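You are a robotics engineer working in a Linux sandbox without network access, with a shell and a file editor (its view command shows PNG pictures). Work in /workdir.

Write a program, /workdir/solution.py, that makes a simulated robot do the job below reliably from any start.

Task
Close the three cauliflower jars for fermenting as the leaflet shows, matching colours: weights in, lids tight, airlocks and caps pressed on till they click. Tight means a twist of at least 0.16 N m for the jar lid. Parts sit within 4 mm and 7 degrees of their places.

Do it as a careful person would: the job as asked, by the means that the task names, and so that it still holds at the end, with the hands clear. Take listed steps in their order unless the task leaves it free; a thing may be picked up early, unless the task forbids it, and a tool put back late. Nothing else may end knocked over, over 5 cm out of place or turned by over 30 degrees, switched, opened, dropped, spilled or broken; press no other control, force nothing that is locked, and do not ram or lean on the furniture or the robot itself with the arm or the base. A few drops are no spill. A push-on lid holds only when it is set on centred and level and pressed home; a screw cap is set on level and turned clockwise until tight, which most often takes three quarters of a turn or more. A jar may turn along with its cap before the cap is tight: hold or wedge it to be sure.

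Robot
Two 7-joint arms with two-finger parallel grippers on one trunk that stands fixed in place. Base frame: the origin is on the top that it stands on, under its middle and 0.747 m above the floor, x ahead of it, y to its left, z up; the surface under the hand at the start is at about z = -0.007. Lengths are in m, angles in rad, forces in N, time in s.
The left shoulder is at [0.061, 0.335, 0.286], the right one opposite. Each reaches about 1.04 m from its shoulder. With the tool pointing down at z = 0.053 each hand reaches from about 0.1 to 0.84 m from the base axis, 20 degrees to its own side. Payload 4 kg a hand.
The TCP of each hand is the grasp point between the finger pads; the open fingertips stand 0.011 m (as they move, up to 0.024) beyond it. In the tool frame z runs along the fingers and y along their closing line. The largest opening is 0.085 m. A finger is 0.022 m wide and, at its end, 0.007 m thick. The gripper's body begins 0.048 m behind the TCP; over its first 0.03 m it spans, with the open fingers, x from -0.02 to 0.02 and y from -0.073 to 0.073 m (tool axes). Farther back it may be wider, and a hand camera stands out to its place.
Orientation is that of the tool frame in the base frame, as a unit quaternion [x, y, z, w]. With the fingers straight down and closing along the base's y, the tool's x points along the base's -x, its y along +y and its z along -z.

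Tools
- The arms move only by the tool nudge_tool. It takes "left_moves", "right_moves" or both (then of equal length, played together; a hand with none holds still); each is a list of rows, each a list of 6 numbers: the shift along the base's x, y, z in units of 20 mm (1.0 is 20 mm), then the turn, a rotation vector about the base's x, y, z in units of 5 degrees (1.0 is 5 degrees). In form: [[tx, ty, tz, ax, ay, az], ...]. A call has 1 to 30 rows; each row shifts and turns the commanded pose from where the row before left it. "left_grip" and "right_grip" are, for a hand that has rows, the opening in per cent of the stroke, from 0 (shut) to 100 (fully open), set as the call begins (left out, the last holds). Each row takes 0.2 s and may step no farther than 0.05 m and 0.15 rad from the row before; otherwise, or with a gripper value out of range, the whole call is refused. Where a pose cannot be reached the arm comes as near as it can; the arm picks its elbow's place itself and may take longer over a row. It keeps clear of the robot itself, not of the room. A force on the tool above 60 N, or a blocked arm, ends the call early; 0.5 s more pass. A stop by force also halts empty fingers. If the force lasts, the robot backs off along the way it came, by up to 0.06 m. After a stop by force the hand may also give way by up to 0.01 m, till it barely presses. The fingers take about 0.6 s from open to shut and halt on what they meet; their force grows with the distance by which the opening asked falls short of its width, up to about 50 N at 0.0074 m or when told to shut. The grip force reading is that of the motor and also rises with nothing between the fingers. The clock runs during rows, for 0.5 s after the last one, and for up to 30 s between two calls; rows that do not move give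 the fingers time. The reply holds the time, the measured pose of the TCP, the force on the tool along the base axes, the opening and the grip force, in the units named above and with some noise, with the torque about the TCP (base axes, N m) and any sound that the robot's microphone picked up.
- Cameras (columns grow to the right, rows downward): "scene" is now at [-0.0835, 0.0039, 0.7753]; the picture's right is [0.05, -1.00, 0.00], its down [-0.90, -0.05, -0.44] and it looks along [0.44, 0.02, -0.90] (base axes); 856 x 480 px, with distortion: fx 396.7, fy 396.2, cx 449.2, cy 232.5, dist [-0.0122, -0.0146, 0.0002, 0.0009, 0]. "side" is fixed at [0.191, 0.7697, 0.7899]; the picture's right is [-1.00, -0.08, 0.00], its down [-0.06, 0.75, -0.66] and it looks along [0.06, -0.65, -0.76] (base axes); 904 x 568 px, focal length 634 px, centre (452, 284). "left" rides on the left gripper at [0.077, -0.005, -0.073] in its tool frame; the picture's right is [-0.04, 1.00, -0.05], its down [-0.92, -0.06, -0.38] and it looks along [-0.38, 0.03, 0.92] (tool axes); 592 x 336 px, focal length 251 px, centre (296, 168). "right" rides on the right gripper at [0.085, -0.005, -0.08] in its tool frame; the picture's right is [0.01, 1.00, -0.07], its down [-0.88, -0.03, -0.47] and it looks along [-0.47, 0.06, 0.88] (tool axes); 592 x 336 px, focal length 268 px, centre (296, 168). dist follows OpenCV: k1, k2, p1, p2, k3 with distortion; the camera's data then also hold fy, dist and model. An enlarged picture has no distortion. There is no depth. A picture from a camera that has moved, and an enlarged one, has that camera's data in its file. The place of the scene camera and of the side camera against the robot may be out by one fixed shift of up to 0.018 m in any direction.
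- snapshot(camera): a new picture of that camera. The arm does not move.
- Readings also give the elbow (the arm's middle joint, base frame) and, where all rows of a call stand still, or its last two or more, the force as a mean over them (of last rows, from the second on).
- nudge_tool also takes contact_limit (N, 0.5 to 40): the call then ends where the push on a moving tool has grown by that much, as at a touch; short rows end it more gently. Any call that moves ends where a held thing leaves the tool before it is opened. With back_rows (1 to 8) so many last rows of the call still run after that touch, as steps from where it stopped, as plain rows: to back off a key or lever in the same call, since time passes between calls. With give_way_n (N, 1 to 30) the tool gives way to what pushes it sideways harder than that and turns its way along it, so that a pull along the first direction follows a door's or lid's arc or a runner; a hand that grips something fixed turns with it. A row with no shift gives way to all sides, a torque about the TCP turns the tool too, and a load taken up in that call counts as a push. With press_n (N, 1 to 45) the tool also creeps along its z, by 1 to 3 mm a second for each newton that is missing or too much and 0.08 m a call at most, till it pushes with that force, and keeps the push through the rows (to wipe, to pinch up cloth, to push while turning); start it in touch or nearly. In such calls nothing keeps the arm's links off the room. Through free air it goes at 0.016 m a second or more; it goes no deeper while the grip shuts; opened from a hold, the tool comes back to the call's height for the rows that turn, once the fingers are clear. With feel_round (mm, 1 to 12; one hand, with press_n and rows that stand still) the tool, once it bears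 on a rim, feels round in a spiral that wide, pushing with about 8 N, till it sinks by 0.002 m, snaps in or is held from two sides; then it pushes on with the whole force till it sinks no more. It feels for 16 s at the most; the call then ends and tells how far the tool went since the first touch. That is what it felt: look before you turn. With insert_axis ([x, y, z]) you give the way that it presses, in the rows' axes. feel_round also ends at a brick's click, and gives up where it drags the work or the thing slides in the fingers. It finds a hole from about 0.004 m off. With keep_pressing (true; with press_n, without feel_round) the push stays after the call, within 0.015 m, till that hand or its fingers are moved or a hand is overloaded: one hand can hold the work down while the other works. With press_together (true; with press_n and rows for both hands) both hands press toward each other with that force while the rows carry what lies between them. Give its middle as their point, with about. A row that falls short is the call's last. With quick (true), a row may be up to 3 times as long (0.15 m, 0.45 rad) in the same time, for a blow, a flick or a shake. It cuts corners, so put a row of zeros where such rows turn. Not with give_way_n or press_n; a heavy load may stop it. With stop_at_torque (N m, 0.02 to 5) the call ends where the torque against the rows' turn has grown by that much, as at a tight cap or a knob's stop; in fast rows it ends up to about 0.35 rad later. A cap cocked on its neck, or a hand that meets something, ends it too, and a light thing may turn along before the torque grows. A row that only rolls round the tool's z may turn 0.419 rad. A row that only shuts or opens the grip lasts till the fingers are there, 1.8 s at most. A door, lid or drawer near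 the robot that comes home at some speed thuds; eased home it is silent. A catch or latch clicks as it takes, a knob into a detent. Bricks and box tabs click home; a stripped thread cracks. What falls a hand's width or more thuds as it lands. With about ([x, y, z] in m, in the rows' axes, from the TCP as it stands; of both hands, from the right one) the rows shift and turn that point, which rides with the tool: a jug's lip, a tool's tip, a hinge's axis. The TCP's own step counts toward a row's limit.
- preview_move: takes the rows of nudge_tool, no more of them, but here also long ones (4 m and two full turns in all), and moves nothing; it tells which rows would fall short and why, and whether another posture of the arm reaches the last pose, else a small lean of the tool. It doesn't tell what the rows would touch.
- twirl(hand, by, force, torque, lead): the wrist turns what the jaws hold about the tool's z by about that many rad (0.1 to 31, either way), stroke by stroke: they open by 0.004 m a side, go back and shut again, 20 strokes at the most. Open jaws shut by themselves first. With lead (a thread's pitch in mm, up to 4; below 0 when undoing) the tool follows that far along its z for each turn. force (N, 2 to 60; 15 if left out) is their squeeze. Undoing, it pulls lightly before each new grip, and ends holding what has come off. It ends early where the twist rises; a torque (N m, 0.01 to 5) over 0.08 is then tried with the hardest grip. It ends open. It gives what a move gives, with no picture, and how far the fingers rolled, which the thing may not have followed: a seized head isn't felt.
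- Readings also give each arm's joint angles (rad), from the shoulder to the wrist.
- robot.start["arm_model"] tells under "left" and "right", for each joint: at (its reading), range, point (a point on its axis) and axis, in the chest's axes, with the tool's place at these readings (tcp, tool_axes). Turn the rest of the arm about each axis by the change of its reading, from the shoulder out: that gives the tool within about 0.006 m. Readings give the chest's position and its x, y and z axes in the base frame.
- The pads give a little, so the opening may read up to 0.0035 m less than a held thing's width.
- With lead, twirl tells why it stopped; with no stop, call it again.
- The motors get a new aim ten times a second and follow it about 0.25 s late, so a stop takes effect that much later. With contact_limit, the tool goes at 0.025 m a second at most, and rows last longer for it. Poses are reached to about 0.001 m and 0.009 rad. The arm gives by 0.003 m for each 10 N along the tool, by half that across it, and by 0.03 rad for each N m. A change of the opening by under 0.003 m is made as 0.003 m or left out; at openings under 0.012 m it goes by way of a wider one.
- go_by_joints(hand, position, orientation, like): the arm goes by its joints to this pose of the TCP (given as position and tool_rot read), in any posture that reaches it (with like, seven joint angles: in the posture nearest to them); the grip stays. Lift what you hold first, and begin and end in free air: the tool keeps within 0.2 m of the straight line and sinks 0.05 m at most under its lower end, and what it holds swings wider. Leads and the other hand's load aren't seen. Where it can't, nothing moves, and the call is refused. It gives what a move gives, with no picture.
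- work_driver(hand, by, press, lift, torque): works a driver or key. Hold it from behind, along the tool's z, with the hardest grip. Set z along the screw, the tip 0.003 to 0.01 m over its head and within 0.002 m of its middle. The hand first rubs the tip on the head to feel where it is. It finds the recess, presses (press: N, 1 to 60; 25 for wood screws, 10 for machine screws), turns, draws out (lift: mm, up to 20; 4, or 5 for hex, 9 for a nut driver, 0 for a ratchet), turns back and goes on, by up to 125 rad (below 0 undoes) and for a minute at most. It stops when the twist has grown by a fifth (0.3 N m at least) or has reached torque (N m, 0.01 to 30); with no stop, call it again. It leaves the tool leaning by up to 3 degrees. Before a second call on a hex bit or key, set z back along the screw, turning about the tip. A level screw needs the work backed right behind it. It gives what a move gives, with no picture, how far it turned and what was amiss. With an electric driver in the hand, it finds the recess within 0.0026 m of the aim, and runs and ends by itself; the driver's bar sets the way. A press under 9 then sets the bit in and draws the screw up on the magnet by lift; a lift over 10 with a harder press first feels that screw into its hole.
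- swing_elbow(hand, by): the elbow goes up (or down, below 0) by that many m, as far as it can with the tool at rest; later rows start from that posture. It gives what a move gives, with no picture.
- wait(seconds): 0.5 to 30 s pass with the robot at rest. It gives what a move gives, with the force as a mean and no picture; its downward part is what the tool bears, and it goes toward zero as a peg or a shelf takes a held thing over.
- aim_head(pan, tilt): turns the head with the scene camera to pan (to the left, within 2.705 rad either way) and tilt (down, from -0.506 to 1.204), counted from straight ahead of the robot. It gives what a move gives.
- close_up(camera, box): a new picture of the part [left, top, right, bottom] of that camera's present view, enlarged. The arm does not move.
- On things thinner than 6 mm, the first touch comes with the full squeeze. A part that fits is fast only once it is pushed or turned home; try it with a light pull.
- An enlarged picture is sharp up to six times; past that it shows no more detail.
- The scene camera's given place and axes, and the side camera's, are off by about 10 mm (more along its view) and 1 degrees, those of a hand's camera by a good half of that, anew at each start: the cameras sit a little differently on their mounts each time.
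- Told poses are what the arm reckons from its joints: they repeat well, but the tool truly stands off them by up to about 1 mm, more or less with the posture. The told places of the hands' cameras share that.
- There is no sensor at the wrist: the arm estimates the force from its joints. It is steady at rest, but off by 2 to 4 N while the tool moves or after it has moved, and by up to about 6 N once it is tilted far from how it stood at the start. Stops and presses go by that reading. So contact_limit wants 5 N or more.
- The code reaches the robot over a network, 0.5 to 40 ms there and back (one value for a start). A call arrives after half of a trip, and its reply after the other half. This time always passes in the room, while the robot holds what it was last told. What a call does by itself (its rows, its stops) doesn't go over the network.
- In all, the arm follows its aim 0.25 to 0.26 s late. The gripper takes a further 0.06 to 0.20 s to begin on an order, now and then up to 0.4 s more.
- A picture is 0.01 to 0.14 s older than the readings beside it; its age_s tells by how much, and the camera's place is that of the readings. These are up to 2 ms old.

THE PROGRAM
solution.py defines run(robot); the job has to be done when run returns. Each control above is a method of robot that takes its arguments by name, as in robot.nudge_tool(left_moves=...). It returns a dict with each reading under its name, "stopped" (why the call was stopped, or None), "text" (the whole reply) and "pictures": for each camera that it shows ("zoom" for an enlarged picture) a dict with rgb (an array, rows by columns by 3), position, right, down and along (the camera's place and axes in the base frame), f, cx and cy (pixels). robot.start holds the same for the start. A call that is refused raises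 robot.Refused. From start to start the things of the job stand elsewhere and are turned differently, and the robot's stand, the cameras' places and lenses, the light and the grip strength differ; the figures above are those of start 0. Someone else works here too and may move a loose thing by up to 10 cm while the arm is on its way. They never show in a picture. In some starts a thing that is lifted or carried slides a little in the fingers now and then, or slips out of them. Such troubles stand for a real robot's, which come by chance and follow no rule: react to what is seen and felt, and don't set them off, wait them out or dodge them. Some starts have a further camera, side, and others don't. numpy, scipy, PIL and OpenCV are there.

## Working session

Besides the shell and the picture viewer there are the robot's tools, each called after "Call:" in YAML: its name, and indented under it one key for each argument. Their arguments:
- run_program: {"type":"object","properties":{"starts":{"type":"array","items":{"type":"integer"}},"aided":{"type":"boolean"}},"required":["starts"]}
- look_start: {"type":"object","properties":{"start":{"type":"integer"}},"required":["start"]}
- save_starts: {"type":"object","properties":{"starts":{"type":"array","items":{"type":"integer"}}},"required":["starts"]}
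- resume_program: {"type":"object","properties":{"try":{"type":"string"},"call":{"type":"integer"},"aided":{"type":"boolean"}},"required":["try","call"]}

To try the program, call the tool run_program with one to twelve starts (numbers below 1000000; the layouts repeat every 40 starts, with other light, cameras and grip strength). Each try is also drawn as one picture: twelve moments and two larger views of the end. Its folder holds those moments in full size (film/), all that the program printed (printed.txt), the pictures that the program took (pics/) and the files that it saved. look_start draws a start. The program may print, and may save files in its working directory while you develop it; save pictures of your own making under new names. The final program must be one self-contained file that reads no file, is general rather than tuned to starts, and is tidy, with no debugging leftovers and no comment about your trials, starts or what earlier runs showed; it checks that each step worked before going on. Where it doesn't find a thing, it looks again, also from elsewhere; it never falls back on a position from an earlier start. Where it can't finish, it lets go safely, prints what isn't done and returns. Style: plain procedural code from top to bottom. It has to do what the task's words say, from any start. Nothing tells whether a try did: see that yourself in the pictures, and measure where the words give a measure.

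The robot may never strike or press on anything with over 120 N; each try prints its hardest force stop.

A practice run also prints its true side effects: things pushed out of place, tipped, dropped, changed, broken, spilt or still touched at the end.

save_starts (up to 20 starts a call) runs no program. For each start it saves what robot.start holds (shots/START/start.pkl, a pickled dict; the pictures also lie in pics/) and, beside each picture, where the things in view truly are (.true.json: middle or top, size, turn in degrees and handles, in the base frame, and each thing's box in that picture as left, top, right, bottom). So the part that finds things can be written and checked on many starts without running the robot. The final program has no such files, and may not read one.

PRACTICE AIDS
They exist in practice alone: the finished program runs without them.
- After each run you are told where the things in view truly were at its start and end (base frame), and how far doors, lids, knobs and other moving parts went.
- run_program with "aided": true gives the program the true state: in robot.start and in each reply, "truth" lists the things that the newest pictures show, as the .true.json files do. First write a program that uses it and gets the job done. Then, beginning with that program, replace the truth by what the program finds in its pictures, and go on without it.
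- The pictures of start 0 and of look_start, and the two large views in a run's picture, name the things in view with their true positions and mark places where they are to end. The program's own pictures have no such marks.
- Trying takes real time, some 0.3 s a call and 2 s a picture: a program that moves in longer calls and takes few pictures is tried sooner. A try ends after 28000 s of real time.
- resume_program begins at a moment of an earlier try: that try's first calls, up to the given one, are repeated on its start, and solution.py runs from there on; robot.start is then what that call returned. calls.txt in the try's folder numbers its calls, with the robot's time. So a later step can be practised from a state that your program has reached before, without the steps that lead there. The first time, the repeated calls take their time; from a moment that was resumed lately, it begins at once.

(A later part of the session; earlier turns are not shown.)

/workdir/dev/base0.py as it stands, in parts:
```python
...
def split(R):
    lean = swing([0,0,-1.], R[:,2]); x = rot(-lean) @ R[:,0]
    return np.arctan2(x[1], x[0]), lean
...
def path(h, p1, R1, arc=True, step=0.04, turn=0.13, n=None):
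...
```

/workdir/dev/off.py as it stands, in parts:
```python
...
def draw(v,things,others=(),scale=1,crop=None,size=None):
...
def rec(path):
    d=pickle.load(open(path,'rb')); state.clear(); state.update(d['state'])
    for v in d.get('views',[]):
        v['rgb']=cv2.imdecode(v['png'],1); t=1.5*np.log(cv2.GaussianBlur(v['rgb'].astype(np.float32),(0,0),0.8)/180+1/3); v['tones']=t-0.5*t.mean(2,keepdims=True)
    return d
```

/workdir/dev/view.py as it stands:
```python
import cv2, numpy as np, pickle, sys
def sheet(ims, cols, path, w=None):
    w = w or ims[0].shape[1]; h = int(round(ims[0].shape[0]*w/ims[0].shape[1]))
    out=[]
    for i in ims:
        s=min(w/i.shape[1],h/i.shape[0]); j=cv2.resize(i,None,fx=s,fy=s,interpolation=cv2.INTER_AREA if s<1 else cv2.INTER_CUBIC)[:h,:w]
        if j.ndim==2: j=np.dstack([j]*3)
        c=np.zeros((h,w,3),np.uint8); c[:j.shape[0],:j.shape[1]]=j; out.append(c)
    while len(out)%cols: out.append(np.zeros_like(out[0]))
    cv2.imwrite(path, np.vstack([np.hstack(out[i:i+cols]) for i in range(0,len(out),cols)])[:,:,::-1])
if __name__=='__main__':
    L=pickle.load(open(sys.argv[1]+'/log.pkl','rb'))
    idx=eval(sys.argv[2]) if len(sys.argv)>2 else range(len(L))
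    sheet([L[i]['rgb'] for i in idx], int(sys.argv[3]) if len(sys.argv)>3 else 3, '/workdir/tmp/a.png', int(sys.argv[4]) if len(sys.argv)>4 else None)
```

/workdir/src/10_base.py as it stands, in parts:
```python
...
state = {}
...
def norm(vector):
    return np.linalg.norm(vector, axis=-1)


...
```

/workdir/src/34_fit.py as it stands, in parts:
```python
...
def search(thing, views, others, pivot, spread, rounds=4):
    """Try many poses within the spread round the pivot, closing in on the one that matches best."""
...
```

Call:
run_program:
  starts: [0,1,2,3,10,15]
  aided: true

```text
start 0: the program ran to its end; ended at 1280 s after 601 calls; force stops 0; side effects: none; picture: runs/014_start0/film.png
truly, at the start (base frame, m): jar holder middle [0.24, 0.041, 0.011], turned 48.0 degrees; turmeric cauliflower jar middle [0.307, 0.341, 0.056], turned 147.0 degrees; pickle weight middle [0.186, 0.328, 0.011], turned -133.0 degrees; beet cauliflower jar middle [0.334, 0.256, 0.056], turned 97.0 degrees; pickle weight middle [0.194, -0.345, 0.011], turned 91.0 degrees; chilli cauliflower jar middle [0.374, 0.457, 0.053], turned 126.0 degrees; pickle weight middle [0.263, 0.222, 0.011], turned 159.0 degrees; jar lid middle [0.29, -0.165, 0.017], turned 44.0 degrees; airlock middle [0.377, -0.21, 0.022], turned -89.0 degrees; airlock cap middle [0.188, 0.414, 0.007], turned -179.0 degrees; jar lid middle [0.286, -0.339, 0.017], turned 10.0 degrees; airlock middle [0.388, -0.265, 0.043], turned -89.0 degrees; airlock cap middle [0.208, -0.241, 0.007], turned 120.0 degrees; jar lid middle [0.3, -0.252, 0.017], turned -20.0 degrees; airlock middle [0.389, -0.353, 0.043], turned -89.0 degrees; airlock cap middle [0.359, -0.101, -0.001], turned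 82.0 degrees
truly, at the end (base frame, m): jar holder middle [0.24, 0.041, 0.011], turned 48.0 degrees; turmeric cauliflower jar middle [0.182, -0.024, 0.062], turned 47.0 degrees; pickle weight middle [0.24, 0.042, 0.106], turned 162.0 degrees; beet cauliflower jar middle [0.241, 0.041, 0.062], turned 48.0 degrees; pickle weight middle [0.297, 0.106, 0.106], turned 140.0 degrees; chilli cauliflower jar middle [0.298, 0.107, 0.062], turned 47.0 degrees; pickle weight middle [0.181, -0.023, 0.106], turned 118.0 degrees; jar lid middle [0.182, -0.024, 0.118], turned -111.0 degrees; airlock middle [0.182, -0.024, 0.155], turned 151.0 degrees; airlock cap middle [0.182, -0.024, 0.187], turned 71.0 degrees; jar lid middle [0.241, 0.041, 0.118], turned -76.0 degrees; airlock middle [0.241, 0.041, 0.155], turned -40.0 degrees; airlock cap middle [0.207, -0.241, 0.007], turned 120.0 degrees; jar lid middle [0.298, 0.107, 0.118], turned -153.0 degrees; airlock middle [0.298, 0.107, 0.155], turned -18.0 degrees; airlock cap middle [0.359, -0.101, -0.001], turned 82.0 degrees
The weight for the red jar: the weight isn't where it should be.
The airlock for the yellow jar: it found no way there; nothing moved.
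The cap for the yellow jar: stopped in row 1 (left hand): the held thing left the tool; the commanded pose is now the measured one.
The cap for the yellow jar: it isn't to be seen.
The cap for the yellow jar: it isn't to be seen.
Not done: yellow cap, purple cap, red cap

start 1: the program ran to its end; ended at 1249 s after 595 calls; force stops 0; side effects: none; picture: runs/014_start1/film.png
truly, at the start (base frame, m): jar holder middle [0.3, -0.002, 0.013], turned 126.0 degrees; turmeric cauliflower jar middle [0.325, 0.201, 0.058], turned 93.0 degrees; pickle weight middle [0.177, -0.359, 0.013], turned 20.0 degrees; beet cauliflower jar middle [0.369, 0.287, 0.058], turned 168.0 degrees; pickle weight middle [0.227, -0.189, 0.013], turned 54.0 degrees; chilli cauliflower jar middle [0.357, 0.417, 0.058], turned -64.0 degrees; pickle weight middle [0.223, -0.277, 0.013], turned 39.0 degrees; jar lid middle [0.285, -0.305, 0.018], turned -135.0 degrees; airlock middle [0.416, -0.196, 0.018], turned 174.0 degrees; airlock cap middle [0.252, 0.293, 0.009], turned 75.0 degrees; jar lid middle [0.303, -0.212, 0.018], turned -66.0 degrees; airlock middle [0.402, -0.322, 0.018], turned 133.0 degrees; airlock cap middle [0.238, 0.211, 0.009], turned 0.0 degrees; jar lid middle [0.269, -0.371, 0.018], turned -41.0 degrees; airlock middle [0.368, -0.38, 0.044], turned -97.0 degrees; airlock cap middle [0.252, 0.373, 0.009], turned 14.0 degrees
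truly, at the end (base frame, m): jar holder middle [0.299, -0.002, 0.013], turned 126.0 degrees; turmeric cauliflower jar middle [0.351, -0.073, 0.064], turned 124.0 degrees; beet cauliflower jar middle [0.299, -0.003, 0.064], turned 126.0 degrees; pickle weight middle [0.247, 0.069, 0.108], turned 92.0 degrees; chilli cauliflower jar middle [0.247, 0.069, 0.064], turned -145.0 degrees; pickle weight middle [0.352, -0.072, 0.108], turned 53.0 degrees; jar lid middle [0.351, -0.073, 0.12], turned 58.0 degrees; airlock middle [0.351, -0.073, 0.157], turned -157.0 degrees; airlock cap middle [0.351, -0.073, 0.189], turned 89.0 degrees; jar lid middle [0.299, -0.003, 0.12], turned 149.0 degrees; airlock middle [0.299, -0.003, 0.157], turned -132.0 degrees; airlock cap middle [0.238, 0.211, 0.009], turned 0.0 degrees; jar lid middle [0.247, 0.069, 0.12], turned -141.0 degrees; airlock middle [0.247, 0.069, 0.157], turned -38.0 degrees; airlock cap middle [0.252, 0.373, 0.009], turned 14.0 degrees; parts board middle [0.289, -0.281, 0.009], turned -97.0 degrees
The cap for the yellow jar: stopped in row 1 (left hand): the held thing left the tool; the commanded pose is now the measured one.
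The cap for the yellow jar: it isn't to be seen.
The cap for the yellow jar: it isn't to be seen.
Not done: yellow cap, purple cap, red cap

start 2: the program ran to its end; ended at 1280 s after 669 calls; force stops 1, the hardest at 60 N; side effects: none; picture: runs/014_start2/film.png
truly, at the start (base frame, m): jar holder middle [0.264, 0.118, 0.008], turned 162.0 degrees; turmeric cauliflower jar middle [0.214, 0.532, 0.053], turned -95.0 degrees; pickle weight middle [0.176, 0.332, 0.005], turned -1.0 degrees; beet cauliflower jar middle [0.369, 0.475, 0.053], turned -141.0 degrees; pickle weight middle [0.252, 0.344, 0.008], turned 13.0 degrees; chilli cauliflower jar middle [0.352, 0.331, 0.053], turned 46.0 degrees; pickle weight middle [0.305, 0.557, 0.008], turned 33.0 degrees; jar lid middle [0.328, -0.242, 0.014], turned 25.0 degrees; airlock middle [0.397, -0.117, 0.014], turned 23.0 degrees; airlock cap middle [0.182, -0.159, 0.002], turned -170.0 degrees; jar lid middle [0.339, -0.165, 0.014], turned -7.0 degrees; airlock middle [0.405, -0.186, 0.04], turned -98.0 degrees; airlock cap middle [0.205, -0.25, 0.005], turned 27.0 degrees; jar lid middle [0.334, -0.076, 0.014], turned -26.0 degrees; airlock middle [0.414, -0.253, 0.014], turned 45.0 degrees; airlock cap middle [0.239, -0.069, 0.005], turned 93.0 degrees
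truly, at the end (base frame, m): jar holder middle [0.264, 0.118, 0.008], turned 162.0 degrees; turmeric cauliflower jar middle [0.349, 0.091, 0.059], turned 162.0 degrees; pickle weight middle [0.181, 0.146, 0.103], turned -12.0 degrees; beet cauliflower jar middle [0.265, 0.117, 0.059], turned 162.0 degrees; pickle weight middle [0.348, 0.09, 0.103], turned -34.0 degrees; chilli cauliflower jar middle [0.18, 0.147, 0.059], turned 162.0 degrees; pickle weight middle [0.265, 0.116, 0.103], turned -51.0 degrees; jar lid middle [0.349, 0.091, 0.115], turned -128.0 degrees; airlock middle [0.349, 0.091, 0.152], turned -163.0 degrees; airlock cap middle [0.349, 0.091, 0.184], turned -179.0 degrees; jar lid middle [0.265, 0.117, 0.115], turned -137.0 degrees; airlock middle [0.265, 0.117, 0.152], turned -70.0 degrees; airlock cap middle [0.265, 0.117, 0.184], turned 127.0 degrees; jar lid middle [0.18, 0.147, 0.115], turned -156.0 degrees; airlock middle [0.18, 0.147, 0.152], turned -147.0 degrees; airlock cap middle [0.239, -0.069, 0.005], turned 93.0 degrees
The weight for the red jar: the jar isn't where it should be.
The cap for the purple jar: stopped in row 1 (right hand): the held thing left the tool; the commanded pose is now the measured one.
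The cap for the purple jar: it isn't to be seen.
The cap for the purple jar: it isn't to be seen.
Not done: purple cap, red cap

start 3: the program ran to its end; ended at 1145 s after 589 calls; force stops 0; side effects: none; picture: runs/014_start3/film.png
truly, at the start (base frame, m): jar holder middle [0.318, 0.031, 0.009], turned -100.0 degrees; turmeric cauliflower jar middle [0.39, 0.329, 0.054], turned -24.0 degrees; pickle weight middle [0.259, 0.383, 0.009], turned 176.0 degrees; beet cauliflower jar middle [0.431, 0.431, 0.054], turned 100.0 degrees; pickle weight middle [0.199, -0.355, 0.009], turned -108.0 degrees; chilli cauliflower jar middle [0.34, 0.221, 0.054], turned 103.0 degrees; pickle weight middle [0.236, 0.189, 0.005], turned 69.0 degrees; jar lid middle [0.287, -0.185, 0.015], turned -43.0 degrees; airlock middle [0.376, -0.163, 0.016], turned 54.0 degrees; airlock cap middle [0.229, 0.305, 0.006], turned 8.0 degrees; jar lid middle [0.284, -0.383, 0.015], turned -32.0 degrees; airlock middle [0.358, -0.262, 0.014], turned -84.0 degrees; airlock cap middle [0.175, -0.281, 0.006], turned -19.0 degrees; jar lid middle [0.295, -0.298, 0.015], turned -49.0 degrees; airlock middle [0.37, -0.375, 0.041], turned -91.0 degrees; airlock cap middle [0.204, -0.209, 0.006], turned 14.0 degrees
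truly, at the end (base frame, m): jar holder middle [0.318, 0.031, 0.009], turned -101.0 degrees; turmeric cauliflower jar middle [0.334, 0.118, 0.06], turned -102.0 degrees; pickle weight middle [0.333, 0.117, 0.104], turned 98.0 degrees; beet cauliflower jar middle [0.317, 0.032, 0.06], turned -12.0 degrees; pickle weight middle [0.302, -0.055, 0.104], turned -54.0 degrees; chilli cauliflower jar middle [0.301, -0.056, 0.06], turned 77.0 degrees; pickle weight middle [0.318, 0.033, 0.104], turned 100.0 degrees; jar lid middle [0.334, 0.118, 0.116], turned 170.0 degrees; airlock middle [0.334, 0.118, 0.153], turned -114.0 degrees; airlock cap middle [0.334, 0.118, 0.185], turned 21.0 degrees; jar lid middle [0.317, 0.032, 0.116], turned -134.0 degrees; airlock middle [0.317, 0.032, 0.153], turned -140.0 degrees; airlock cap middle [0.175, -0.281, 0.006], turned -19.0 degrees; jar lid middle [0.301, -0.056, 0.116], turned 164.0 degrees; airlock middle [0.301, -0.056, 0.153], turned -33.0 degrees; airlock cap middle [0.204, -0.209, 0.006], turned 14.0 degrees
The cap for the yellow jar: stopped in row 1 (left hand): the held thing left the tool; the commanded pose is now the measured one.
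The cap for the yellow jar: it isn't to be seen.
The cap for the yellow jar: it isn't to be seen.
Not done: yellow cap, purple cap, red cap

start 10: the program ran to its end; ended at 1437 s after 699 calls; force stops 0; side effects: none; picture: runs/014_start10/film.png
truly, at the start (base frame, m): jar holder middle [0.355, 0.029, 0.009], turned 3.0 degrees; turmeric cauliflower jar middle [0.33, 0.305, 0.054], turned 47.0 degrees; pickle weight middle [0.297, 0.509, 0.009], turned 36.0 degrees; beet cauliflower jar middle [0.35, 0.407, 0.054], turned -31.0 degrees; pickle weight middle [0.201, 0.459, 0.006], turned -171.0 degrees; chilli cauliflower jar middle [0.409, 0.476, 0.054], turned 59.0 degrees; pickle weight middle [0.195, -0.144, 0.009], turned 129.0 degrees; jar lid middle [0.284, -0.085, 0.014], turned -145.0 degrees; airlock middle [0.37, -0.153, 0.014], turned -137.0 degrees; airlock cap middle [0.166, -0.272, 0.005], turned 83.0 degrees; jar lid middle [0.286, -0.166, 0.014], turned 60.0 degrees; airlock middle [0.455, -0.246, 0.006], turned 160.0 degrees; airlock cap middle [0.27, 0.336, 0.005], turned -177.0 degrees; jar lid middle [0.331, -0.235, 0.014], turned -38.0 degrees; airlock middle [0.381, -0.045, 0.006], turned 101.0 degrees; airlock cap middle [0.18, -0.076, 0.005], turned 40.0 degrees
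truly, at the end (base frame, m): jar holder middle [0.355, 0.028, 0.009], turned 2.0 degrees; turmeric cauliflower jar middle [0.266, 0.026, 0.06], turned 2.0 degrees; pickle weight middle [0.356, 0.03, 0.104], turned -29.0 degrees; beet cauliflower jar middle [0.355, 0.029, 0.06], turned -90.0 degrees; pickle weight middle [0.443, 0.032, 0.104], turned 28.0 degrees; chilli cauliflower jar middle [0.443, 0.032, 0.06], turned 1.0 degrees; pickle weight middle [0.267, 0.026, 0.104], turned 131.0 degrees; jar lid middle [0.266, 0.026, 0.116], turned 14.0 degrees; airlock middle [0.266, 0.026, 0.153], turned 172.0 degrees; airlock cap middle [0.266, 0.026, 0.185], turned 132.0 degrees; jar lid middle [0.355, 0.029, 0.116], turned -98.0 degrees; airlock middle [0.355, 0.029, 0.153], turned -30.0 degrees; airlock cap middle [0.27, 0.336, 0.005], turned -177.0 degrees; jar lid middle [0.443, 0.032, 0.116], turned -171.0 degrees; airlock middle [0.443, 0.032, 0.153], turned 43.0 degrees; airlock cap middle [0.18, -0.076, 0.005], turned 40.0 degrees
The weight for the red jar: the weight isn't where it should be.
The airlock for the red jar: it has been moved.
The cap for the yellow jar: stopped in row 1 (right hand): the held thing left the tool; the commanded pose is now the measured one.
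The cap for the yellow jar: it isn't to be seen.
The cap for the yellow jar: it isn't to be seen.
Not done: yellow cap, purple cap, red cap

start 15: the program ran to its end; ended at 1224 s after 604 calls; force stops 0; side effects: none; picture: runs/014_start15/film.png
truly, at the start (base frame, m): jar holder middle [0.235, 0.005, 0.009], turned -3.0 degrees; turmeric cauliflower jar middle [0.293, 0.308, 0.054], turned -173.0 degrees; pickle weight middle [0.248, 0.358, 0.009], turned -133.0 degrees; beet cauliflower jar middle [0.307, 0.206, 0.054], turned 4.0 degrees; pickle weight middle [0.153, -0.279, 0.009], turned 74.0 degrees; chilli cauliflower jar middle [0.373, 0.366, 0.05], turned 177.0 degrees; pickle weight middle [0.154, 0.239, 0.009], turned 83.0 degrees; jar lid middle [0.283, -0.274, 0.014], turned -30.0 degrees; airlock middle [0.358, -0.333, 0.014], turned -97.0 degrees; airlock cap middle [0.161, -0.218, 0.005], turned -180.0 degrees; jar lid middle [0.357, -0.128, 0.006], turned -79.0 degrees; airlock middle [0.239, -0.194, 0.014], turned -143.0 degrees; airlock cap middle [0.149, -0.384, 0.005], turned -58.0 degrees; jar lid middle [0.237, -0.384, 0.014], turned 113.0 degrees; airlock middle [0.346, -0.376, 0.04], turned -176.0 degrees; airlock cap middle [0.18, 0.287, 0.005], turned -171.0 degrees
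truly, at the end (base frame, m): jar holder middle [0.234, 0.005, 0.009], turned -3.0 degrees; turmeric cauliflower jar middle [0.146, 0.01, 0.06], turned 177.0 degrees; pickle weight middle [0.145, 0.01, 0.104], turned 147.0 degrees; beet cauliflower jar middle [0.234, 0.006, 0.06], turned -4.0 degrees; pickle weight middle [0.233, 0.006, 0.104], turned 112.0 degrees; chilli cauliflower jar middle [0.322, -0.001, 0.06], turned 177.0 degrees; pickle weight middle [0.323, -0.001, 0.104], turned 58.0 degrees; jar lid middle [0.146, 0.01, 0.116], turned -123.0 degrees; airlock middle [0.146, 0.01, 0.153], turned 144.0 degrees; airlock cap middle [0.146, 0.01, 0.185], turned -159.0 degrees; jar lid middle [0.234, 0.006, 0.116], turned 142.0 degrees; airlock middle [0.234, 0.006, 0.153], turned -142.0 degrees; airlock cap middle [0.149, -0.384, 0.005], turned -58.0 degrees; jar lid middle [0.322, -0.001, 0.116], turned 20.0 degrees; airlock middle [0.322, -0.001, 0.153], turned -111.0 degrees; airlock cap middle [0.18, 0.287, 0.005], turned -171.0 degrees
The weight for the red jar: the fingers have missed it.
The cap for the yellow jar: stopped in row 1 (right hand): the held thing left the tool; the commanded pose is now the measured one.
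The cap for the yellow jar: it isn't to be seen.
The cap for the yellow jar: it isn't to be seen.
Not done: yellow cap, purple cap, red cap
```

```bash
cd /workdir; grep -v "^.\{12\}   grasp" runs/014_start0/out.txt | cut -c1-200 | tail -95; grep -n "left the tool" -B12 -A3 runs/014_start0/all.txt | cut -c1-220
```

```text
  87  188.3 PART jar purple cpu 27
  91  193.8    check jar d [-0.2 -0.6  0. ] m0.63 t0/0 e[-0.3 -0.3 -0.4]
 101  207.1    hold jar d [ 0.3 -0.1 -0.1] [-0.   0.1  0. ] m0.63 t0/0 e[-0.8 -0.5 -0.5] w 0.058
 102  207.1    check holder d [ 0.2 -0.2  0. ] m0.92 t0/0 e[ 0.8  0.4 -0.4]
 110  216.1    check jar d [ 0.2 -0.1  0. ] m0.60 t0/0 e[-0.1 -0.5 -0.4]
 110  216.1 PART jar red cpu 27
 114  222.2    check jar d [ 0.8 -0.3  0. ] m0.68 t11/10 e[-0.2  0.2 -0.4]
 125  238.3    hold jar d [-0.1  0.  -0. ] [0. 0. 0.] m0.61 t0/1 e[ 0.   0.5 -0.6] w 0.058
 126  238.3    check holder d [0.1 0.1 0. ] m0.92 t0/0 e[ 0.9  0.5 -0.4]
 134  248.1    check jar d [ 0.2 -0.5  0. ] m0.62 t0/0 e[-0.3 -0.4 -0.4]
 134  248.1 PART weight yellow cpu 27
 138  255.3    check weight d [-0.2 -0.3  0. ] m0.68 t0/0 e[ 0.4 -0.6 -0.4]
 146  264.6    hold weight d [-0.3 -0.  -0. ] [ 0. -0. -0.] m0.51 t0/0 e[-0.1 -0.   0.5] w 0.0143
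 147  264.6    check jar d [ 0.2 -0.5  0. ] m0.71 t0/0 e[ 0.2  0.2 -0.4]
 155  271.8    check weight d [-0.6 -0.4  0. ] m0.55 t0/0 e[-0.3  0.3 -0.4]
 155  271.8 PART weight purple cpu 28
 158  276.8    check weight d [ 0.5 -0.3  0. ] m0.62 t0/0 e[ 0.4 -0.1 -0.4]
 164  285.6    hold weight d [-0.  0.  0.] [-0.  0.  0.] m0.45 t0/0 e[ 1.1  0.1 -0.2] w 0.0143
 165  285.6    check jar d [0.3 0.  0. ] m0.62 t0/0 e[-0.1 -0.4 -0.4]
 174  293.5    check weight d [-1.6  1.7  0. ] m0.46 t0/0 e[ 0.4  0.2 -0.4]
 174  293.5 PART weight red cpu 28
 178  301.3    check FAILED weight m0.74 t0/0 e[-25.3 -44.5  -0.4]
 178  301.3 TROUBLE weight red the weight isn't where it should be ['fit_part', 'pick', 'close_on', 'check']
 191  328.8    found weight None m0.82 t0/0 e[ 0.8  0.1 -0.4]; missing []
 191  328.8 PART weight red cpu 32
 194  340.8    check weight d [-0.3 -0.7  0. ] m0.66 t0/0 e[ 0.5 -0.6 -0.4]
 203  351.6    hold weight d [-0.6  0.8  0.9] [-0.8  5.2  0.4] m0.52 t5/0 e[-0.6 -1.2 -1.4] w 0.0143
 204  351.6    check jar d [ 0.8 -0.2 -0. ] m0.57 t0/0 e[ 0.3 -0.1 -0.4]
 214  360.2    check weight d [-1.1 -1.4  0. ] m0.31 t0/0 e[-0.4 -0.6 -0.4]
 214  360.2 PART lid yellow cpu 32
 217  365.4    check lid d [0.5 0.5 0. ] m0.84 t0/0 e[ 0.2 -0.1 -0.9]
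 227  376.8    hold lid d [ 0.3 -0.5 -0.2] [0.3 2.5 0.3] m0.82 t2/0 e[ 1.   0.3 -0.6] w 0.0552
 228  376.8    check jar d [-0.   0.5  0. ] m0.69 t0/0 e[ 0.2  0.6 -0.4]
 239  387.3    check lid d [-0.2 -0.6  0. ] m0.78 t0/0 e[-0.1  0.2 -0.9]
 246  439.3       twirl right  [183.1 -24.7 126.9] F [0.2 0.3 0.8] w 0.0688 the twist at the wrist rose to the torque asked for fingers rolled: 9.285 strokes: 5
 246  439.3 PART lid purple cpu 33
 250  446.7    check lid d [-0.1 -0.9  0. ] m0.75 t0/0 e[ 0.3 -0.2 -0.9]
 257  458.6    hold lid d [ 0.1  0.2 -0. ] [ 0.  0. -0.] m0.73 t0/0 e[ 0.2  0.5 -0.8] w 0.0555
 258  458.6    check jar d [0.6 0.8 0. ] m0.58 t0/0 e[ 0.5  0.4 -0.4]
 269  469.1    check lid d [-0.2 -0.2  0. ] m0.78 t0/0 e[-0.2  0.1 -0.9]
 273  527.3       twirl right  [239.9  41.9 127.1] F [ 1.9 -0.3  1.4] w 0.0698 the twist at the wrist rose to the torque asked for fingers rolled: 9.442 strokes: 6
 273  527.3 PART lid red cpu 33
 277  531.9    check lid d [ 0.3 -0.2  0. ] m0.81 t0/0 e[ 0.3  0.  -0.9]
 288  545.0    hold lid d [-0. -0. -0.] [-0.  0.  0.] m0.73 t1/0 e[ 0.3  0.4 -0.9] w 0.0555
 289  545.0    check jar d [-0.6 -0.   0. ] m0.57 t0/0 e[-0.4 -0.1 -0.4]
 300  555.9    check lid d [0.  0.2 0. ] m0.80 t0/0 e[ 0.   0.2 -0.9]
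 303  604.2       twirl right  [297.7 108.  127. ] F [ 2.1 -0.5  0.1] w 0.0698 the twist at the wrist rose to the torque asked for fingers rolled: 9.111 strokes: 5
 303  604.2 PART airlock yellow cpu 34
 307  616.7    check airlock d [ 0.4 -0.3  0. ] m0.70 t98/99 e[ 0.5  0.4 -0.2]
 312  622.8 TROUBLE airlock yellow it found no way there; nothing moved ['fit_part', 'hand_over', 'travel']
 330  653.3    found airlock yellow m0.52 t92/90 e[ 0.8  1.2 -0.7]; missing []
 330  653.3 PART airlock yellow cpu 38
 333  669.4    check airlock d [-0.4 -1.2  0. ] m0.69 t92/90 e[ 0.4 -0.  -0.7]
 342  686.3    hold airlock d [0.2 0.  0. ] [-0. -0. -0.] m0.57 t45/43 e[ 0.4 -0.3 -0.8] w 0.0304
 345  692.8    hold airlock d [-0. -0.  0.] [-0. -0. -0.] m0.57 t45/43 e[ 0.4 -0.4 -0.8] w 0.0304
 356  710.4    hold airlock d [ 0.9 -0.   0. ] [ 0. -0.  0.] m0.73 t0/1 e[-0.2  0.4 -0.2] w 0.0307
 357  710.4    check lid d [ 0.3 -0.3 -0. ] m0.90 t0/0 e[ 0.2 -0.1 -0.9]
 363  718.7       nudge_tool left 22 [182.2 -25.1 188.4] F [-1.   5.  23.4] w 0.0304 
 364  720.8       nudge_tool left 33 [182.2 -25.5 187.6] F [-1.9  9.1 34.2] w 0.0304  heard: snap
 367  724.1 PART airlock purple cpu 39
 372  732.6    check airlock d [-0.6 -0.7  0. ] m0.68 t2/0 e[-0.  -0.5 -1.3]
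 384  746.7    hold airlock d [-0.2  0.2 -0. ] [ 0. -0. -0.] m0.77 t0/1 e[-0.1 -0.2 -1.1] w 0.0304
 385  746.7    check lid d [ 0.7  0.3 -0. ] m0.84 t0/0 e[ 0.4  0.3 -0.9]
 391  755.1       nudge_tool right 22 [241.5  43.1 187.7] F [-2.2 -5.2 23.1] w 0.0304 
 392  757.2       nudge_tool right 33 [242.   43.3 186.6] F [-3.8 -8.3 33.7] w 0.0304  heard: snap
 395  760.4 PART airlock red cpu 39
 399  766.1    check airlock d [ 0.4 -0.3  0. ] m0.77 t2/0 e[ 0.7 -0.2  0. ]
 406  777.0    hold airlock d [ 0.1 -0.1  0. ] [-0.  0. -0.] m0.81 t0/2 e[0.3 1.1 0.9] w 0.0307
 407  777.0    check lid d [-0.4 -1.8  0. ] m0.87 t0/0 e[ 0.6  0.4 -0.9]
 411  783.8       nudge_tool right 22 [298.7 108.6 188.7] F [-1.4 -4.6 22.9] w 0.0307  heard: snap
 414  786.5 PART cap yellow cpu 39
 419  794.2    check cap d [1.5 0.5 0. ] m0.92 t0/0 e[1.2 0.7 0.1]
 427  807.6    hold cap d [-0.2 -0.1 -0. ] [-0.   2.  -0.7] m0.82 t2/0 e[ 0.1 -0.4 -0.2] w 0.0384
 428  807.6    check airlock d [-0.4  2.6  0. ] m0.76 t0/0 e[-0.2 -0.  -0.4]
 438  817.4    check cap d [0.4 0.5 0. ] m0.76 t0/0 e[ 0.3 -0.7 -0.4]
 443  822.3       nudge_tool left 22 [182.6 -25.7 217.1] F [-1.7  5.6 22.6] w 0.0  heard: snap
 444  823.1       nudge_tool left  [182.3 -22.2 238.6] F [ 0.1  1.  -0.1] w 0.0019 stopped in row 1 (left hand): the held thing left the tool; the commanded pose is now the measured one
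 444  823.1 TROUBLE cap yellow stopped in row 1 (left hand): the held thing left the tool; the commanded pose is now the measured one ['fit_part', 'press_cap', 'reach']
 457  853.9    found missing [('cap', ['yellow'])]
 470  890.1    found missing [('cap', ['yellow'])]
 483  928.5    found missing [('cap', ['yellow'])]
 496  965.3    found missing [('cap', ['yellow'])]
 496  965.3 PART cap yellow cpu 56
 496  965.3 TROUBLE cap yellow it isn't to be seen ['fit_part']
 509 1004.7    found missing [('cap', ['yellow'])]
 522 1040.3    found missing [('cap', ['yellow'])]
 535 1079.0    found missing [('cap', ['yellow'])]
 548 1116.2    found missing [('cap', ['yellow'])]
 548 1116.2 PART cap yellow cpu 74
 548 1116.2 TROUBLE cap yellow it isn't to be seen ['fit_part']
 561 1155.2    found missing [('cap', ['yellow'])]
 574 1190.9    found missing [('cap', ['yellow'])]
 587 1229.2    found missing [('cap', ['yellow'])]
 600 1266.2    found missing [('cap', ['yellow'])]
 601 1279.7 END cpu 90
350-431 810.0 nudge left [ 0.1 -0.  -1.1  0.3 -0.1 -0.1] {} -> [183.1 -29.3 224.8] F [0.4 2.1 0.4] w 0.0384 j3 -0.038 
351-432 810.7 nudge left [ 0.  -0.1  0.4 -0.4 -0.1 -0.2] {} -> [183.  -29.1 225.8] F [ 1.8  3.3 -0.5] w 0.0384 j3 -0.04 
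352-433 813.4 nudge left [  0.1  -0.3 -24.6   0.2  -0.1   0.4] {'contact_limit': 7} -> [183.1 -29.4 210.3] F [-0.4  2.7  1.6] w 0.0384 j3 -0.042 stopped in row 11 (left hand): the force on the tool changed by as much as 
353-434 814.3 nudge left [0. 0. 0. 0. 0. 0.] {'left_grip': 59.29411764705882} -> [182.8 -28.5 210. ] F [-0.4  1.2 -0.8] w 0.0512 j3 -0.042 
354-435 815.0 nudge left [ 0.3 -0.9 30.3 -0.5 -0.1  0.1] {} -> [183.5 -29.6 240.6] F [ 1.   1.3 -1. ] w 0.0512 j3 -0.047 
355-436 816.3 nudge left [ -1.7   5.4   5.5 -21.6  -4.   -0. ] {} -> [181.9 -24.5 246. ] F [1.3 2.1 0.2] w 0.0512 j3 -0.072 
356-437 817.4 nudge left [0. 0. 0. 0. 0. 0.] {'left_grip': 3.529411764705882} -> [181.9 -24.5 246. ] F [ 1.1  1.9 -0.2] w 0.0037 j3 -0.072 
357-439 818.1 nudge left [  0.4   0.8 -24.4  -0.    0.2  -0.3] {} -> [182.7 -23.2 221.1] F [0.7 1.8 1.9] w 0.0037 j3 -0.073 
358-440 818.8 nudge left [-0.4 -0.5  0.5 -0.   0.2 -0.3] {} -> [182.1 -24.3 221.8] F [-0.3  0.2  1.2] w 0.0037 j3 -0.077 
359-441 819.5 nudge left [ 0.2  0.6 -0.2 -0.  -0.4  0.1] {} -> [181.9 -22.9 221.7] F [-1.8  1.  -0.5] w 0.0037 j3 -0.077 
360-442 820.2 nudge left [ 0.4 -0.8 -0.1 -0.   0.2  0.1] {} -> [182.9 -24.1 221.9] F [-0.4  0.7 -1.1] w 0.0037 j3 -0.077 
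361-443 822.3 nudge left [0. 0. 0. 0. 0. 0.] {'press_n': 22} -> [182.6 -25.7 217.1] F [-1.7  5.6 22.6] w 0.0 j3 -0.079 
362:444 823.1 nudge left [-0.3  2.  31.5  0.4  0.3  0.1] {} -> [182.3 -22.2 238.6] F [ 0.1  1.  -0.1] w 0.0019 j3 -0.082 stopped in row 1 (left hand): the held thing left the tool; the commanded pose is now the measured 
363-445 827.7 go_by left [0. 0. 0. 0. 0. 0.] {} -> [299.7 430.1 319.8] F [ 0.6  0.1 -0.9] w 0.0019 j3 0.052 
364-446 834.9 go_by right [0. 0. 0. 0. 0. 0.] {} -> [299.8 -23.8 299.8] F [ 1.5 -1.8  0.3] w 0.0431 j3 -0.056 
365-447 836.1 nudge right [0.2 0.1 0.2 0.2 0.1 0.2] {'right_grip': 99.99999999999999} -> [300.2 -23.7 300.4] F [ 0.4 -0.3  1.2] w 0.0853 j3 -0.058 
```

```bash
cd /workdir && cat > dev/dig.py <<'EOF'
import sys,glob,re,numpy as np
M={}
for d in sorted(glob.glob('/workdir/runs/%s*'%sys.argv[1]),key=lambda d:int(d.split('start')[1])):
    print('==',d[14:]); part=''; tw=[]; sn=[]
    for l in open(d+'/out.txt'):
        l=re.sub(r' +',' ',l.rstrip()); show=False
        if ' PART ' in l: part=' '.join(l.split()[3:5]); continue
        m=re.search(r'(check|hold) (\w+) d \[(.*?)\](?: \[(.*?)\])? m([\d.-]+) t(\d+)(?:/(\d+) e\[(.*?)\])?',l)
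        if m:
            f=lambda s:np.array((s or '0 0 0').split(),float)
            M.setdefault(m[1]+' '+m[2],[]).append((float(m[5]),np.linalg.norm(f(m[8])[:2])))
            show=np.linalg.norm(f(m[8])[:2])>2 or abs(f(m[8])[2])>2.5 or (m[7] and abs(int(m[6])-int(m[7]))>4) or np.linalg.norm(f(m[3]))>3.5 or np.linalg.norm(f(m[4]))>4
        elif 'twirl' in l and 'torque asked' in l: tw.append(round(float(re.search(r'rolled: (\S+)',l)[1]),1))
        elif re.search(r'nudge_tool \w+ \d\d \[',l) and 'stopped' not in l:
            if 'snap' in l: sn.append(int(l.split()[4]))
        elif ' grasp ' in l: show='to move' in l or float(re.search(r'cost (\S+)',l)[1])>3
        elif ' found ' in l: show=not l.endswith('missing []') and 'found 12 ' not in l
        else: show=True
        if show and not (len(sys.argv)>2 and re.search(sys.argv[2],part+l)): print(' ',part,l[:210])
    print('  twirl',tw,'snap',sn)
for k,v in sorted(M.items()):
    v=np.array(v); print(k,len(v),'match',np.sort(v[:,0])[[0,min(1,len(v)-1),min(2,len(v)-1),len(v)//2]],'err',np.sort(v[:,1])[[len(v)//2,-min(2,len(v)),-1]].round(1))
EOF
python3 dev/dig.py 014 '^cap.*(found|seen|left the)'
```

```text
== 014_start0
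  weight red  178 301.3 check FAILED weight m0.74 t0/0 e[-25.3 -44.5 -0.4]
  weight red  178 301.3 TROUBLE weight red the weight isn't where it should be ['fit_part', 'pick', 'close_on', 'check']
  weight red  203 351.6 hold weight d [-0.6 0.8 0.9] [-0.8 5.2 0.4] m0.52 t5/0 e[-0.6 -1.2 -1.4] w 0.0143
  airlock yellow  312 622.8 TROUBLE airlock yellow it found no way there; nothing moved ['fit_part', 'hand_over', 'travel']
  cap yellow  601 1279.7 END cpu 90
  twirl [9.3, 9.4, 9.1] snap [33, 33, 22, 22]
== 014_start1
  weight purple  163 287.0 hold weight d [-1. 0.7 0.3] [0. 4.7 1. ] m0.58 t5/1 e[-1.6 -0.8 -0.4] w 0.0144
  airlock yellow  284 557.5 grasp right to move at [ 412.9 -196.1 28.3] lean 3 open 0.085 cost 3.5 cpu 1.0
  airlock purple  333 636.8 grasp right to move at [ 394.8 -315. 26.1] lean 15 open 0.085 cost 4.8 cpu 1.0
  airlock purple  377 714.5 hold airlock d [-3.1 1. 1.3] [-1.1 -1.4 0. ] m0.81 t2/2 e[0.6 0.4 0.6] w 0.0308
  cap yellow  423 776.0 check airlock d [-1.9 3.2 0. ] m0.75 t0/0 e[ 0.2 0.1 -0.4]
  cap yellow  595 1248.7 END cpu 82
  twirl [9.2, 9.4, 8.9] snap [33, 22, 22, 22]
== 014_start2
  weight yellow  133 262.9 hold weight d [-1.7 0.5 2.2] [-0.7 5.4 0. ] m0.57 t6/0 e[-3.1 2.7 -3. ] w 0.015
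  weight red  179 313.2 hold weight d [-2.6 -0.1 2.8] [0.6 5. 0.4] m0.61 t5/3 e[-3.1 5.9 -0.9] w 0.015
  weight red  188 319.9 hold weight d [ 1.5 -0.3 -2.2] [-0.4 4.2 -0.5] m0.61 t4/5 e[-2.7 4.8 -0.4] w 0.015
  weight red  189 319.9 check FAILED jar m0.43 t0/0 e[-0.8 1.5 -0.2]
  weight red  189 319.9 TROUBLE weight red the jar isn't where it should be ['fit_part', 'set_on', 'aim', 'check']
  airlock yellow  321 627.3 grasp right to move at [ 404. -134.4 30.8] lean 1 open 0.047 cost 4.9 cpu 1.3
  airlock yellow  362 700.9 hold airlock d [-1.1 -0.1 -0. ] [0. 0. 0.] m0.83 t0/1 e[-1.7 1.2 -2.9] w 0.0303
  airlock red  399 748.1 grasp right to move at [ 416. -251.8 23. ] lean 1 open 0.085 cost 3.4 cpu 0.5
  cap yellow  457 829.3 grasp right upright at [ 182.2 -154.8 17.9] lean 11 open 0.054 cost 16.0 cpu 2.1
  cap yellow  462 841.5 check cap d [1.1 0.6 0. ] m0.76 t23/15 e[ 0.7 -1.1 -4.8]
  cap yellow  469 850.9 hold cap d [0.2 0.1 0. ] [ 0. -0. 0.] m0.36 t0/29 e[ 1.6 0.6 -4.5] w 0.0388
  cap yellow  478 857.1 hold cap d [ 3.9 0.7 -1.8] [-0.8 5.2 0.2] m0.60 t5/25 e[ 3.8 1.7 -1.2] w 0.0384
  cap yellow  489 866.8 check cap d [ 1.3 -0.1 0. ] m0.61 t0/15 e[-1. -1. -4.2]
  cap yellow  495 873.6 nudge_tool right 33 [353.6 88.8 215. ] F [0.8 0.7 1.6] w 0.0017 stopped in row 2 (right hand): the force on the tool passed its limit at 60 N (the readings are from after the stop); the commanded pos
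  cap purple  506 888.6 check airlock d [-2.3 -5.1 0. ] m0.82 t0/0 e[-0.1 -0.2 -0.2]
  cap purple  669 1279.6 END cpu 87
  twirl [9.3, 9.4, 8.9] snap [22, 45, 22, 22]
== 014_start3
  weight yellow  142 261.8 hold weight d [-1.2 -0.8 3.4] [0.7 5.7 1. ] m0.64 t6/0 e[-0.7 1.9 -2.5] w 0.0143
  weight yellow  152 270.2 check weight d [ 2. -1.4 0. ] m0.43 t0/0 e[ 1.4 -1.6 0.6]
  weight purple  162 281.6 hold weight d [-2.1 -0.9 5.8] [0.5 5.3 0.1] m0.64 t5/1 e[-0.5 1.2 -3.1] w 0.0143
  weight red  188 309.3 hold weight d [-1.6 -0.2 3.3] [0.1 4.5 0.9] m0.71 t4/0 e[-1.5 -2.1 -2.5] w 0.0143
  airlock purple  333 618.0 grasp right to move at [ 358.7 -265.2 24.4] lean 0 open 0.085 cost 3.4 cpu 0.8
  cap yellow  417 746.5 check cap d [ 0.3 -0.5 0. ] m0.61 t0/0 e[ 1.7 -1.5 0.1]
  cap yellow  589 1144.6 END cpu 82
  twirl [9.1, 9.2, 9.4] snap [33, 33, 33, 22]
== 014_start10
  jar yellow  85 188.1 check jar d [ 0.5 -1.2 0. ] m0.65 t0/0 e[-0.1 -2.2 0.7]
  weight red  177 302.1 grasp right upright at [ 374.9 -111.6 41.5] lean 14 open 0.031 cost 19.8 cpu 2.3
  weight red  181 313.0 check FAILED weight m0.40 t16/0 e[ 22.7 -141.9 -90.6]
  weight red  181 313.0 TROUBLE weight red the weight isn't where it should be ['fit_part', 'pick', 'close_on', 'check']
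  weight red  194 337.3 found missing [('weight', [None])]
  weight red  207 374.2 found missing [('weight', [None])]
  weight red  220 413.3 found missing [('weight', [None])]
  airlock yellow  362 754.8 hold airlock d [-2.8 0.5 4. ] [-0.5 0.3 0.1] m0.65 t46/46 e[-0. 4.6 1.4] w 0.0304
  airlock yellow  365 761.2 hold airlock d [-0.1 0. -0. ] [ 0. -0. 0.] m0.61 t46/46 e[0.9 4.7 1.4] w 0.0304
  airlock yellow  373 777.0 hold airlock d [1. 0.1 6.8] [-0.1 2.8 0.1] m0.75 t3/0 e[-1. 1.2 -2.6] w 0.0304
  airlock purple  384 790.7 grasp right to move at [ 447.6 -242.7 16.9] lean 0 open 0.085 cost 4.6 cpu 1.2
  airlock purple  413 849.1 hold airlock d [-2.5 0.3 3.1] [-0.1 -0.2 -0.3] m0.64 t45/46 e[0.6 4.3 0.5] w 0.0304
  airlock purple  416 855.6 hold airlock d [-0.2 0.1 -0. ] [-0. 0. 0.] m0.64 t45/46 e[0.6 3.5 0.8] w 0.0304
  airlock purple  426 872.2 hold airlock d [1.4 0.9 5.9] [-0.8 2.7 0.2] m0.81 t3/1 e[-0.5 -0.3 -1.7] w 0.0304
  airlock red  436 883.8 grasp right to move at [380. -44.7 17.4] lean 14 open 0.085 cost 4.2 cpu 1.3
  airlock red  458 923.7 check airlock d [-1.8 8.5 -0. ] m0.58 t88/90 e[-0.8 0.4 0.7]
  airlock red  458 923.7 TROUBLE airlock red it has been moved ['fit_part', 'pick', 'close_on']
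  airlock red  474 963.9 check airlock d [-0.3 -0.5 0. ] m0.59 t87/90 e[-2.2 -0.2 -0.6]
  airlock red  479 976.5 hold airlock d [ 0.3 -0. 0. ] [-0. 0. -0.] m0.52 t45/48 e[-0. 2.3 1.2] w 0.0308
  airlock red  482 982.7 hold airlock d [0.1 0. 0. ] [-0. 0. -0.] m0.53 t45/48 e[-0.1 2.4 1.1] w 0.0308
  airlock red  490 998.2 hold airlock d [0.4 1.8 4.3] [-1.2 1.7 0.3] m0.78 t2/2 e[-0.2 -0.5 -0.8] w 0.0315
  cap yellow  514 1028.0 check airlock d [-1.4 3.4 0. ] m0.72 t0/0 e[-0.2 0.6 0.7]
  cap yellow  699 1436.6 END cpu 109
  twirl [9.1, 9.3, 9.1] snap [33, 22, 22, 33]
== 014_start15
  jar yellow  79 180.3 check holder d [-0.9 -1.8 0. ] m0.90 t0/0 e[-1.5 -1.8 -0.1]
  jar yellow  87 189.1 check jar d [ 0.9 -1.1 0. ] m0.47 t0/0 e[ 0.5 -3.2 -0.1]
  jar purple  99 206.4 hold jar d [1.8 0.7 2.5] [-0.3 0.2 -0.1] m0.52 t0/1 e[ 2.8 -1.6 1.8] w 0.058
  weight yellow  132 249.0 check weight d [2.1 0.3 0. ] m0.63 t0/0 e[ 2.8 0.5 -0.1]
  weight yellow  141 261.2 hold weight d [-2. 0.4 6.3] [-0.5 4.8 -0.8] m0.53 t5/0 e[-0.7 1.9 -3.8] w 0.0144
  weight yellow  151 269.1 check weight d [-0.7 0.1 0. ] m0.40 t0/0 e[-0.2 -2.4 -0.1]
  weight red  177 304.8 check weight d [ 1.2 -3.8 0. ] m0.57 t0/0 e[-21.9 6. -0.1]
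  weight red  186 313.4 TROUBLE weight red the fingers have missed it ['fit_part', 'pick', 'close_on']
  airlock yellow  312 620.2 grasp right to move at [ 357.9 -330.2 24.1] lean 2 open 0.085 cost 3.6 cpu 0.6
  airlock yellow  354 693.8 check lid d [ 1. -3.8 -0. ] m0.88 t0/0 e[-0.4 -2.1 -0.6]
  airlock purple  388 758.1 check lid d [ 0.7 -2.4 0. ] m0.90 t0/0 e[ 0.4 -2.2 -0.6]
  cap yellow  436 820.5 check airlock d [-1.2 4.7 0. ] m0.85 t0/0 e[-0.1 0.1 -0.1]
  cap yellow  604 1224.5 END cpu 82
  twirl [9.1, 9.4, 9.3] snap [33, 33, 33, 22]
check airlock 38 match [0.51 0.56 0.58 0.7 ] err [0.6 1.5 2.2]
check cap 14 match [0.61 0.61 0.7  0.76] err [1.3 1.9 2.3]
check holder 18 match [0.89 0.89 0.9  0.93] err [0.9 1.4 2.3]
check jar 74 match [0.43 0.47 0.48 0.62] err [0.8 2.2 3.2]
check lid 54 match [0.75 0.78 0.78 0.86] err [0.7 2.1 2.2]
check weight 38 match [0.23 0.29 0.31 0.55] err [ 1.1  2.8 22.7]
hold airlock 42 match [0.49 0.49 0.52 0.64] err [0.7 4.6 4.8]
hold cap 10 match [0.36 0.51 0.55 0.69] err [1.6 1.8 4.2]
hold jar 18 match [0.41 0.48 0.49 0.57] err [1.1 1.8 3.2]
hold lid 19 match [0.67 0.69 0.7  0.78] err [0.7 1.4 1.4]
hold weight 20 match [0.41 0.45 0.46 0.52] err [1.7 5.5 6.7]
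```

```bash
cd /workdir && grep -A12 "PART weight red" runs/014_start2/out.txt | cut -c1-170 | head -24; sed -n '/^489 /,/^499 /p;/^49[0-9] /p' runs/014_start2/all.txt | cut -c1-200 | uniq; sed -n '/^30[7-9] /p;/^31[0-6] /p' runs/014_start0/all.txt | cut -c1-170; cat > dev/show.py <<'EOF'
import sys; sys.path.insert(0,'/workdir/dev')
from off import *
ims=[]
for n in sys.argv[1:]:
    if 'start' in n: run=n; continue
    raw=n.endswith('r'); before=n.endswith('b'); n=n.rstrip('rb')
    for p in sorted(glob.glob('/workdir/runs/%s/v%04d_*.pkl'%(run,int(n)))):
        d=rec(p)
        for v in d.get('views',[]):
            t=d.get('thing') if before else d.get('fit') or d.get('thing')
            ims.append(v['rgb'] if raw else draw(v,[t] if t else state['things'],d.get('others',[])))
sheet(ims,min(len(ims),3 if len(ims)>4 else 2),'/workdir/tmp/a.png',560 if len(ims)>4 else 700)
EOF
python3 dev/show.py 014_start15 177 014_start2 179b 188 189 462 469 478 489 014_start10 362b 362 373b 373
```

```text
 165  296.7 PART weight red cpu 25
 165  296.7    grasp left upright at [180.9 329.8  32.9] lean 26 open 0.031 cost 1.9 cpu 0.1
 168  300.5    check weight d [-2.3  0.9  0. ] m0.52 t15/18 e[-1.2 -0.3 -0.2]
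 179  313.2    hold weight d [-2.6 -0.1  2.8] [0.6 5.  0.4] m0.61 t5/3 e[-3.1  5.9 -0.9] w 0.015
 180  313.2    check jar d [-0.6 -0.1  0. ] m0.43 t0/0 e[-0.8  1.5 -0.2]
 188  319.9    hold weight d [ 1.5 -0.3 -2.2] [-0.4  4.2 -0.5] m0.61 t4/5 e[-2.7  4.8 -0.4] w 0.015
 189  319.9    check FAILED jar m0.43 t0/0 e[-0.8  1.5 -0.2]
 189  319.9 TROUBLE weight red the jar isn't where it should be ['fit_part', 'set_on', 'aim', 'check']
 207  355.8    found weight None m0.83 t0/0 e[-0.7 -0.1 -0.2]; missing []
 207  355.8 PART weight red cpu 29
 207  355.8    grasp left upright at [205.3  29.9  24.8] lean 0 open 0.031 cost 0.1 cpu 0.1
 210  363.7    check weight d [0.5 1.3 0. ] m0.79 t0/0 e[-0.2  1.1 -0.2]
 217  372.8    hold weight d [-0.3 -0.2 -0. ] [ 0.  0. -0.] m0.50 t0/0 e[-1.1  1.3 -1. ] w 0.015
 218  372.8    check jar d [-0.1 -0.8  0. ] m0.67 t0/0 e[-0.9  0.7 -0.2]
 225  380.0    check weight d [ 0.2 -0.3  0. ] m0.51 t0/0 e[-1.4  1.3 -0.2]
 225  380.0 PART lid yellow cpu 29
 225  380.0    grasp right upright at [ 328.1 -242.3   21.9] lean 0 open 0.071 cost 0.0 cpu 0.1
 229  387.7    check lid d [0.7 0.3 0. ] m0.90 t0/0 e[ 0.8  0.  -0.7]
 237  398.1    hold lid d [1.1 0.1 0.4] [-0.7  2.4  0.2] m0.90 t2/0 e[ 0.7  0.8 -0.7] w 0.0558
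 238  398.1    check jar d [ 1.5 -1.   0. ] m0.64 t0/0 e[ 0.4 -0.3 -0.2]
 245  405.8    grasp right upright at [348.5  91.  128.9] lean 0 open 0.071 cost 0.0 cpu 0.0
 249  408.6    check lid d [-0.9  0.1  0. ] m0.86 t0/0 e[ 0.6  0.1 -0.7]
490 867.7 nudge right [  1.7  -0.2 -24.9  -0.1  -0.   -0. ] {} -> [350.6  91.4 223.3] F [-0.9  0.6  6.5] w 0.0037 j3 -0.019 
491 868.4 nudge right [ 0.4 -0.4 -4.5 -0.1 -0.1 -0.1] {} -> [350.8  91.8 223.1] F [-2.5  0.1 16. ] w 0.0037 j3 -0.016 
492 869.8 nudge right [ 0.2 -0.8 -4.3  0.2  0.1  0.2] {} -> [350.6  93.  222.3] F [-3.5  1.  21.7] w 0.0 j3 -0.019 
493 870.7 nudge right [ 0.4 -2.  -3.5 -0.4  0.1 -0. ] {} -> [350.9  92.7 222.3] F [-3.9  2.8 25.9] w 0.0 j3 -0.021 
494 872.8 nudge right [0. 0. 0. 0. 0. 0.] {'press_n': 22} -> [351.5  92.4 222.3] F [-3.4  3.7 20.8] w 0.0 j3 -0.019 
495 873.6 nudge right [0. 0. 0. 0. 0. 0.] {'press_n': 33} -> [353.6  88.8 215. ] F [0.8 0.7 1.6] w 0.0017 j3 -0.016 stopped in row 2 (right hand): the force on the tool passed its limit at 60 N (the r
496 874.3 nudge right [-2.6  2.2 30.8  0.3  0.2 -0. ] {} -> [350.6  91.2 245.4] F [2.1 2.5 0.3] w 0.002 j3 -0.023 
497 877.1 go_by right [0. 0. 0. 0. 0. 0.] {} -> [ 208.8 -251.5  247. ] F [ 1.8  1.9 -0.9] w 0.002 j3 0.274 
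498 878.6 nudge right [   0.6    0.3 -181.9   -0.2   -0.3    0.3] {'right_grip': 63.529411764705884} -> [ 209.6 -250.5   64.9] F [0.9 1.  0. ] w 0.0544 j3 0.225 
308 617.5 nudge right [ 0.7 -0.2  0.   0.1  0.   0.7] {} -> [ 377.7 -213.5   79.6] F [ 2.1 -0.2  0.5] w 0.0468 j3 -0.225 
309 620.2 nudge right [ -0.5   0.  -40.5   0.1   0.    0.4] {'contact_limit': 7} -> [ 377.1 -213.8   38.8] F [ 1.7 -0.5  2. ] w 0.0468 j3 -0.215 
310 621.3 nudge right [0. 0. 0. 0. 0. 0.] {'right_grip': 0.0} -> [ 377.1 -213.8   39. ] F [ 1.6 -0.6  2.6] w 0.0307 j3 -0.215 
311 622.8 nudge right [  0.    0.  160.6   0.    0.    0. ] {} -> [ 377.5 -214.   199.6] F [ 2.  -0.3 -0.5] w 0.0307 j3 -0.279 
313 623.9 go_by right [0. 0. 0. 0. 0. 0.] {} -> [ 319.6 -220.4  199.6] F [ 1.1 -1.4  0.8] w 0.0307 j3 -0.295 
314 625.2 nudge right [   0.4    0.4 -142.    -0.1    0.1    0.1] {} -> [ 320.3 -219.7   57.4] F [ 1.5 -0.9  1.5] w 0.0307 j3 -0.258 
315 628.0 nudge right [ -0.3  -0.3 -29.8   0.    0.    0. ] {'contact_limit': 7} -> [ 320.1 -218.9   38.8] F [ 2.7 -0.4  2.1] w 0.0307 j3 -0.241 stopped in row 11 (right 
316 628.9 nudge right [0. 0. 0. 0. 0. 0.] {'right_grip': 50.23529411764706} -> [ 320.1 -218.9   38.8] F [ 2.6 -0.6  1.4] w 0.0431 j3 -0.241 
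```

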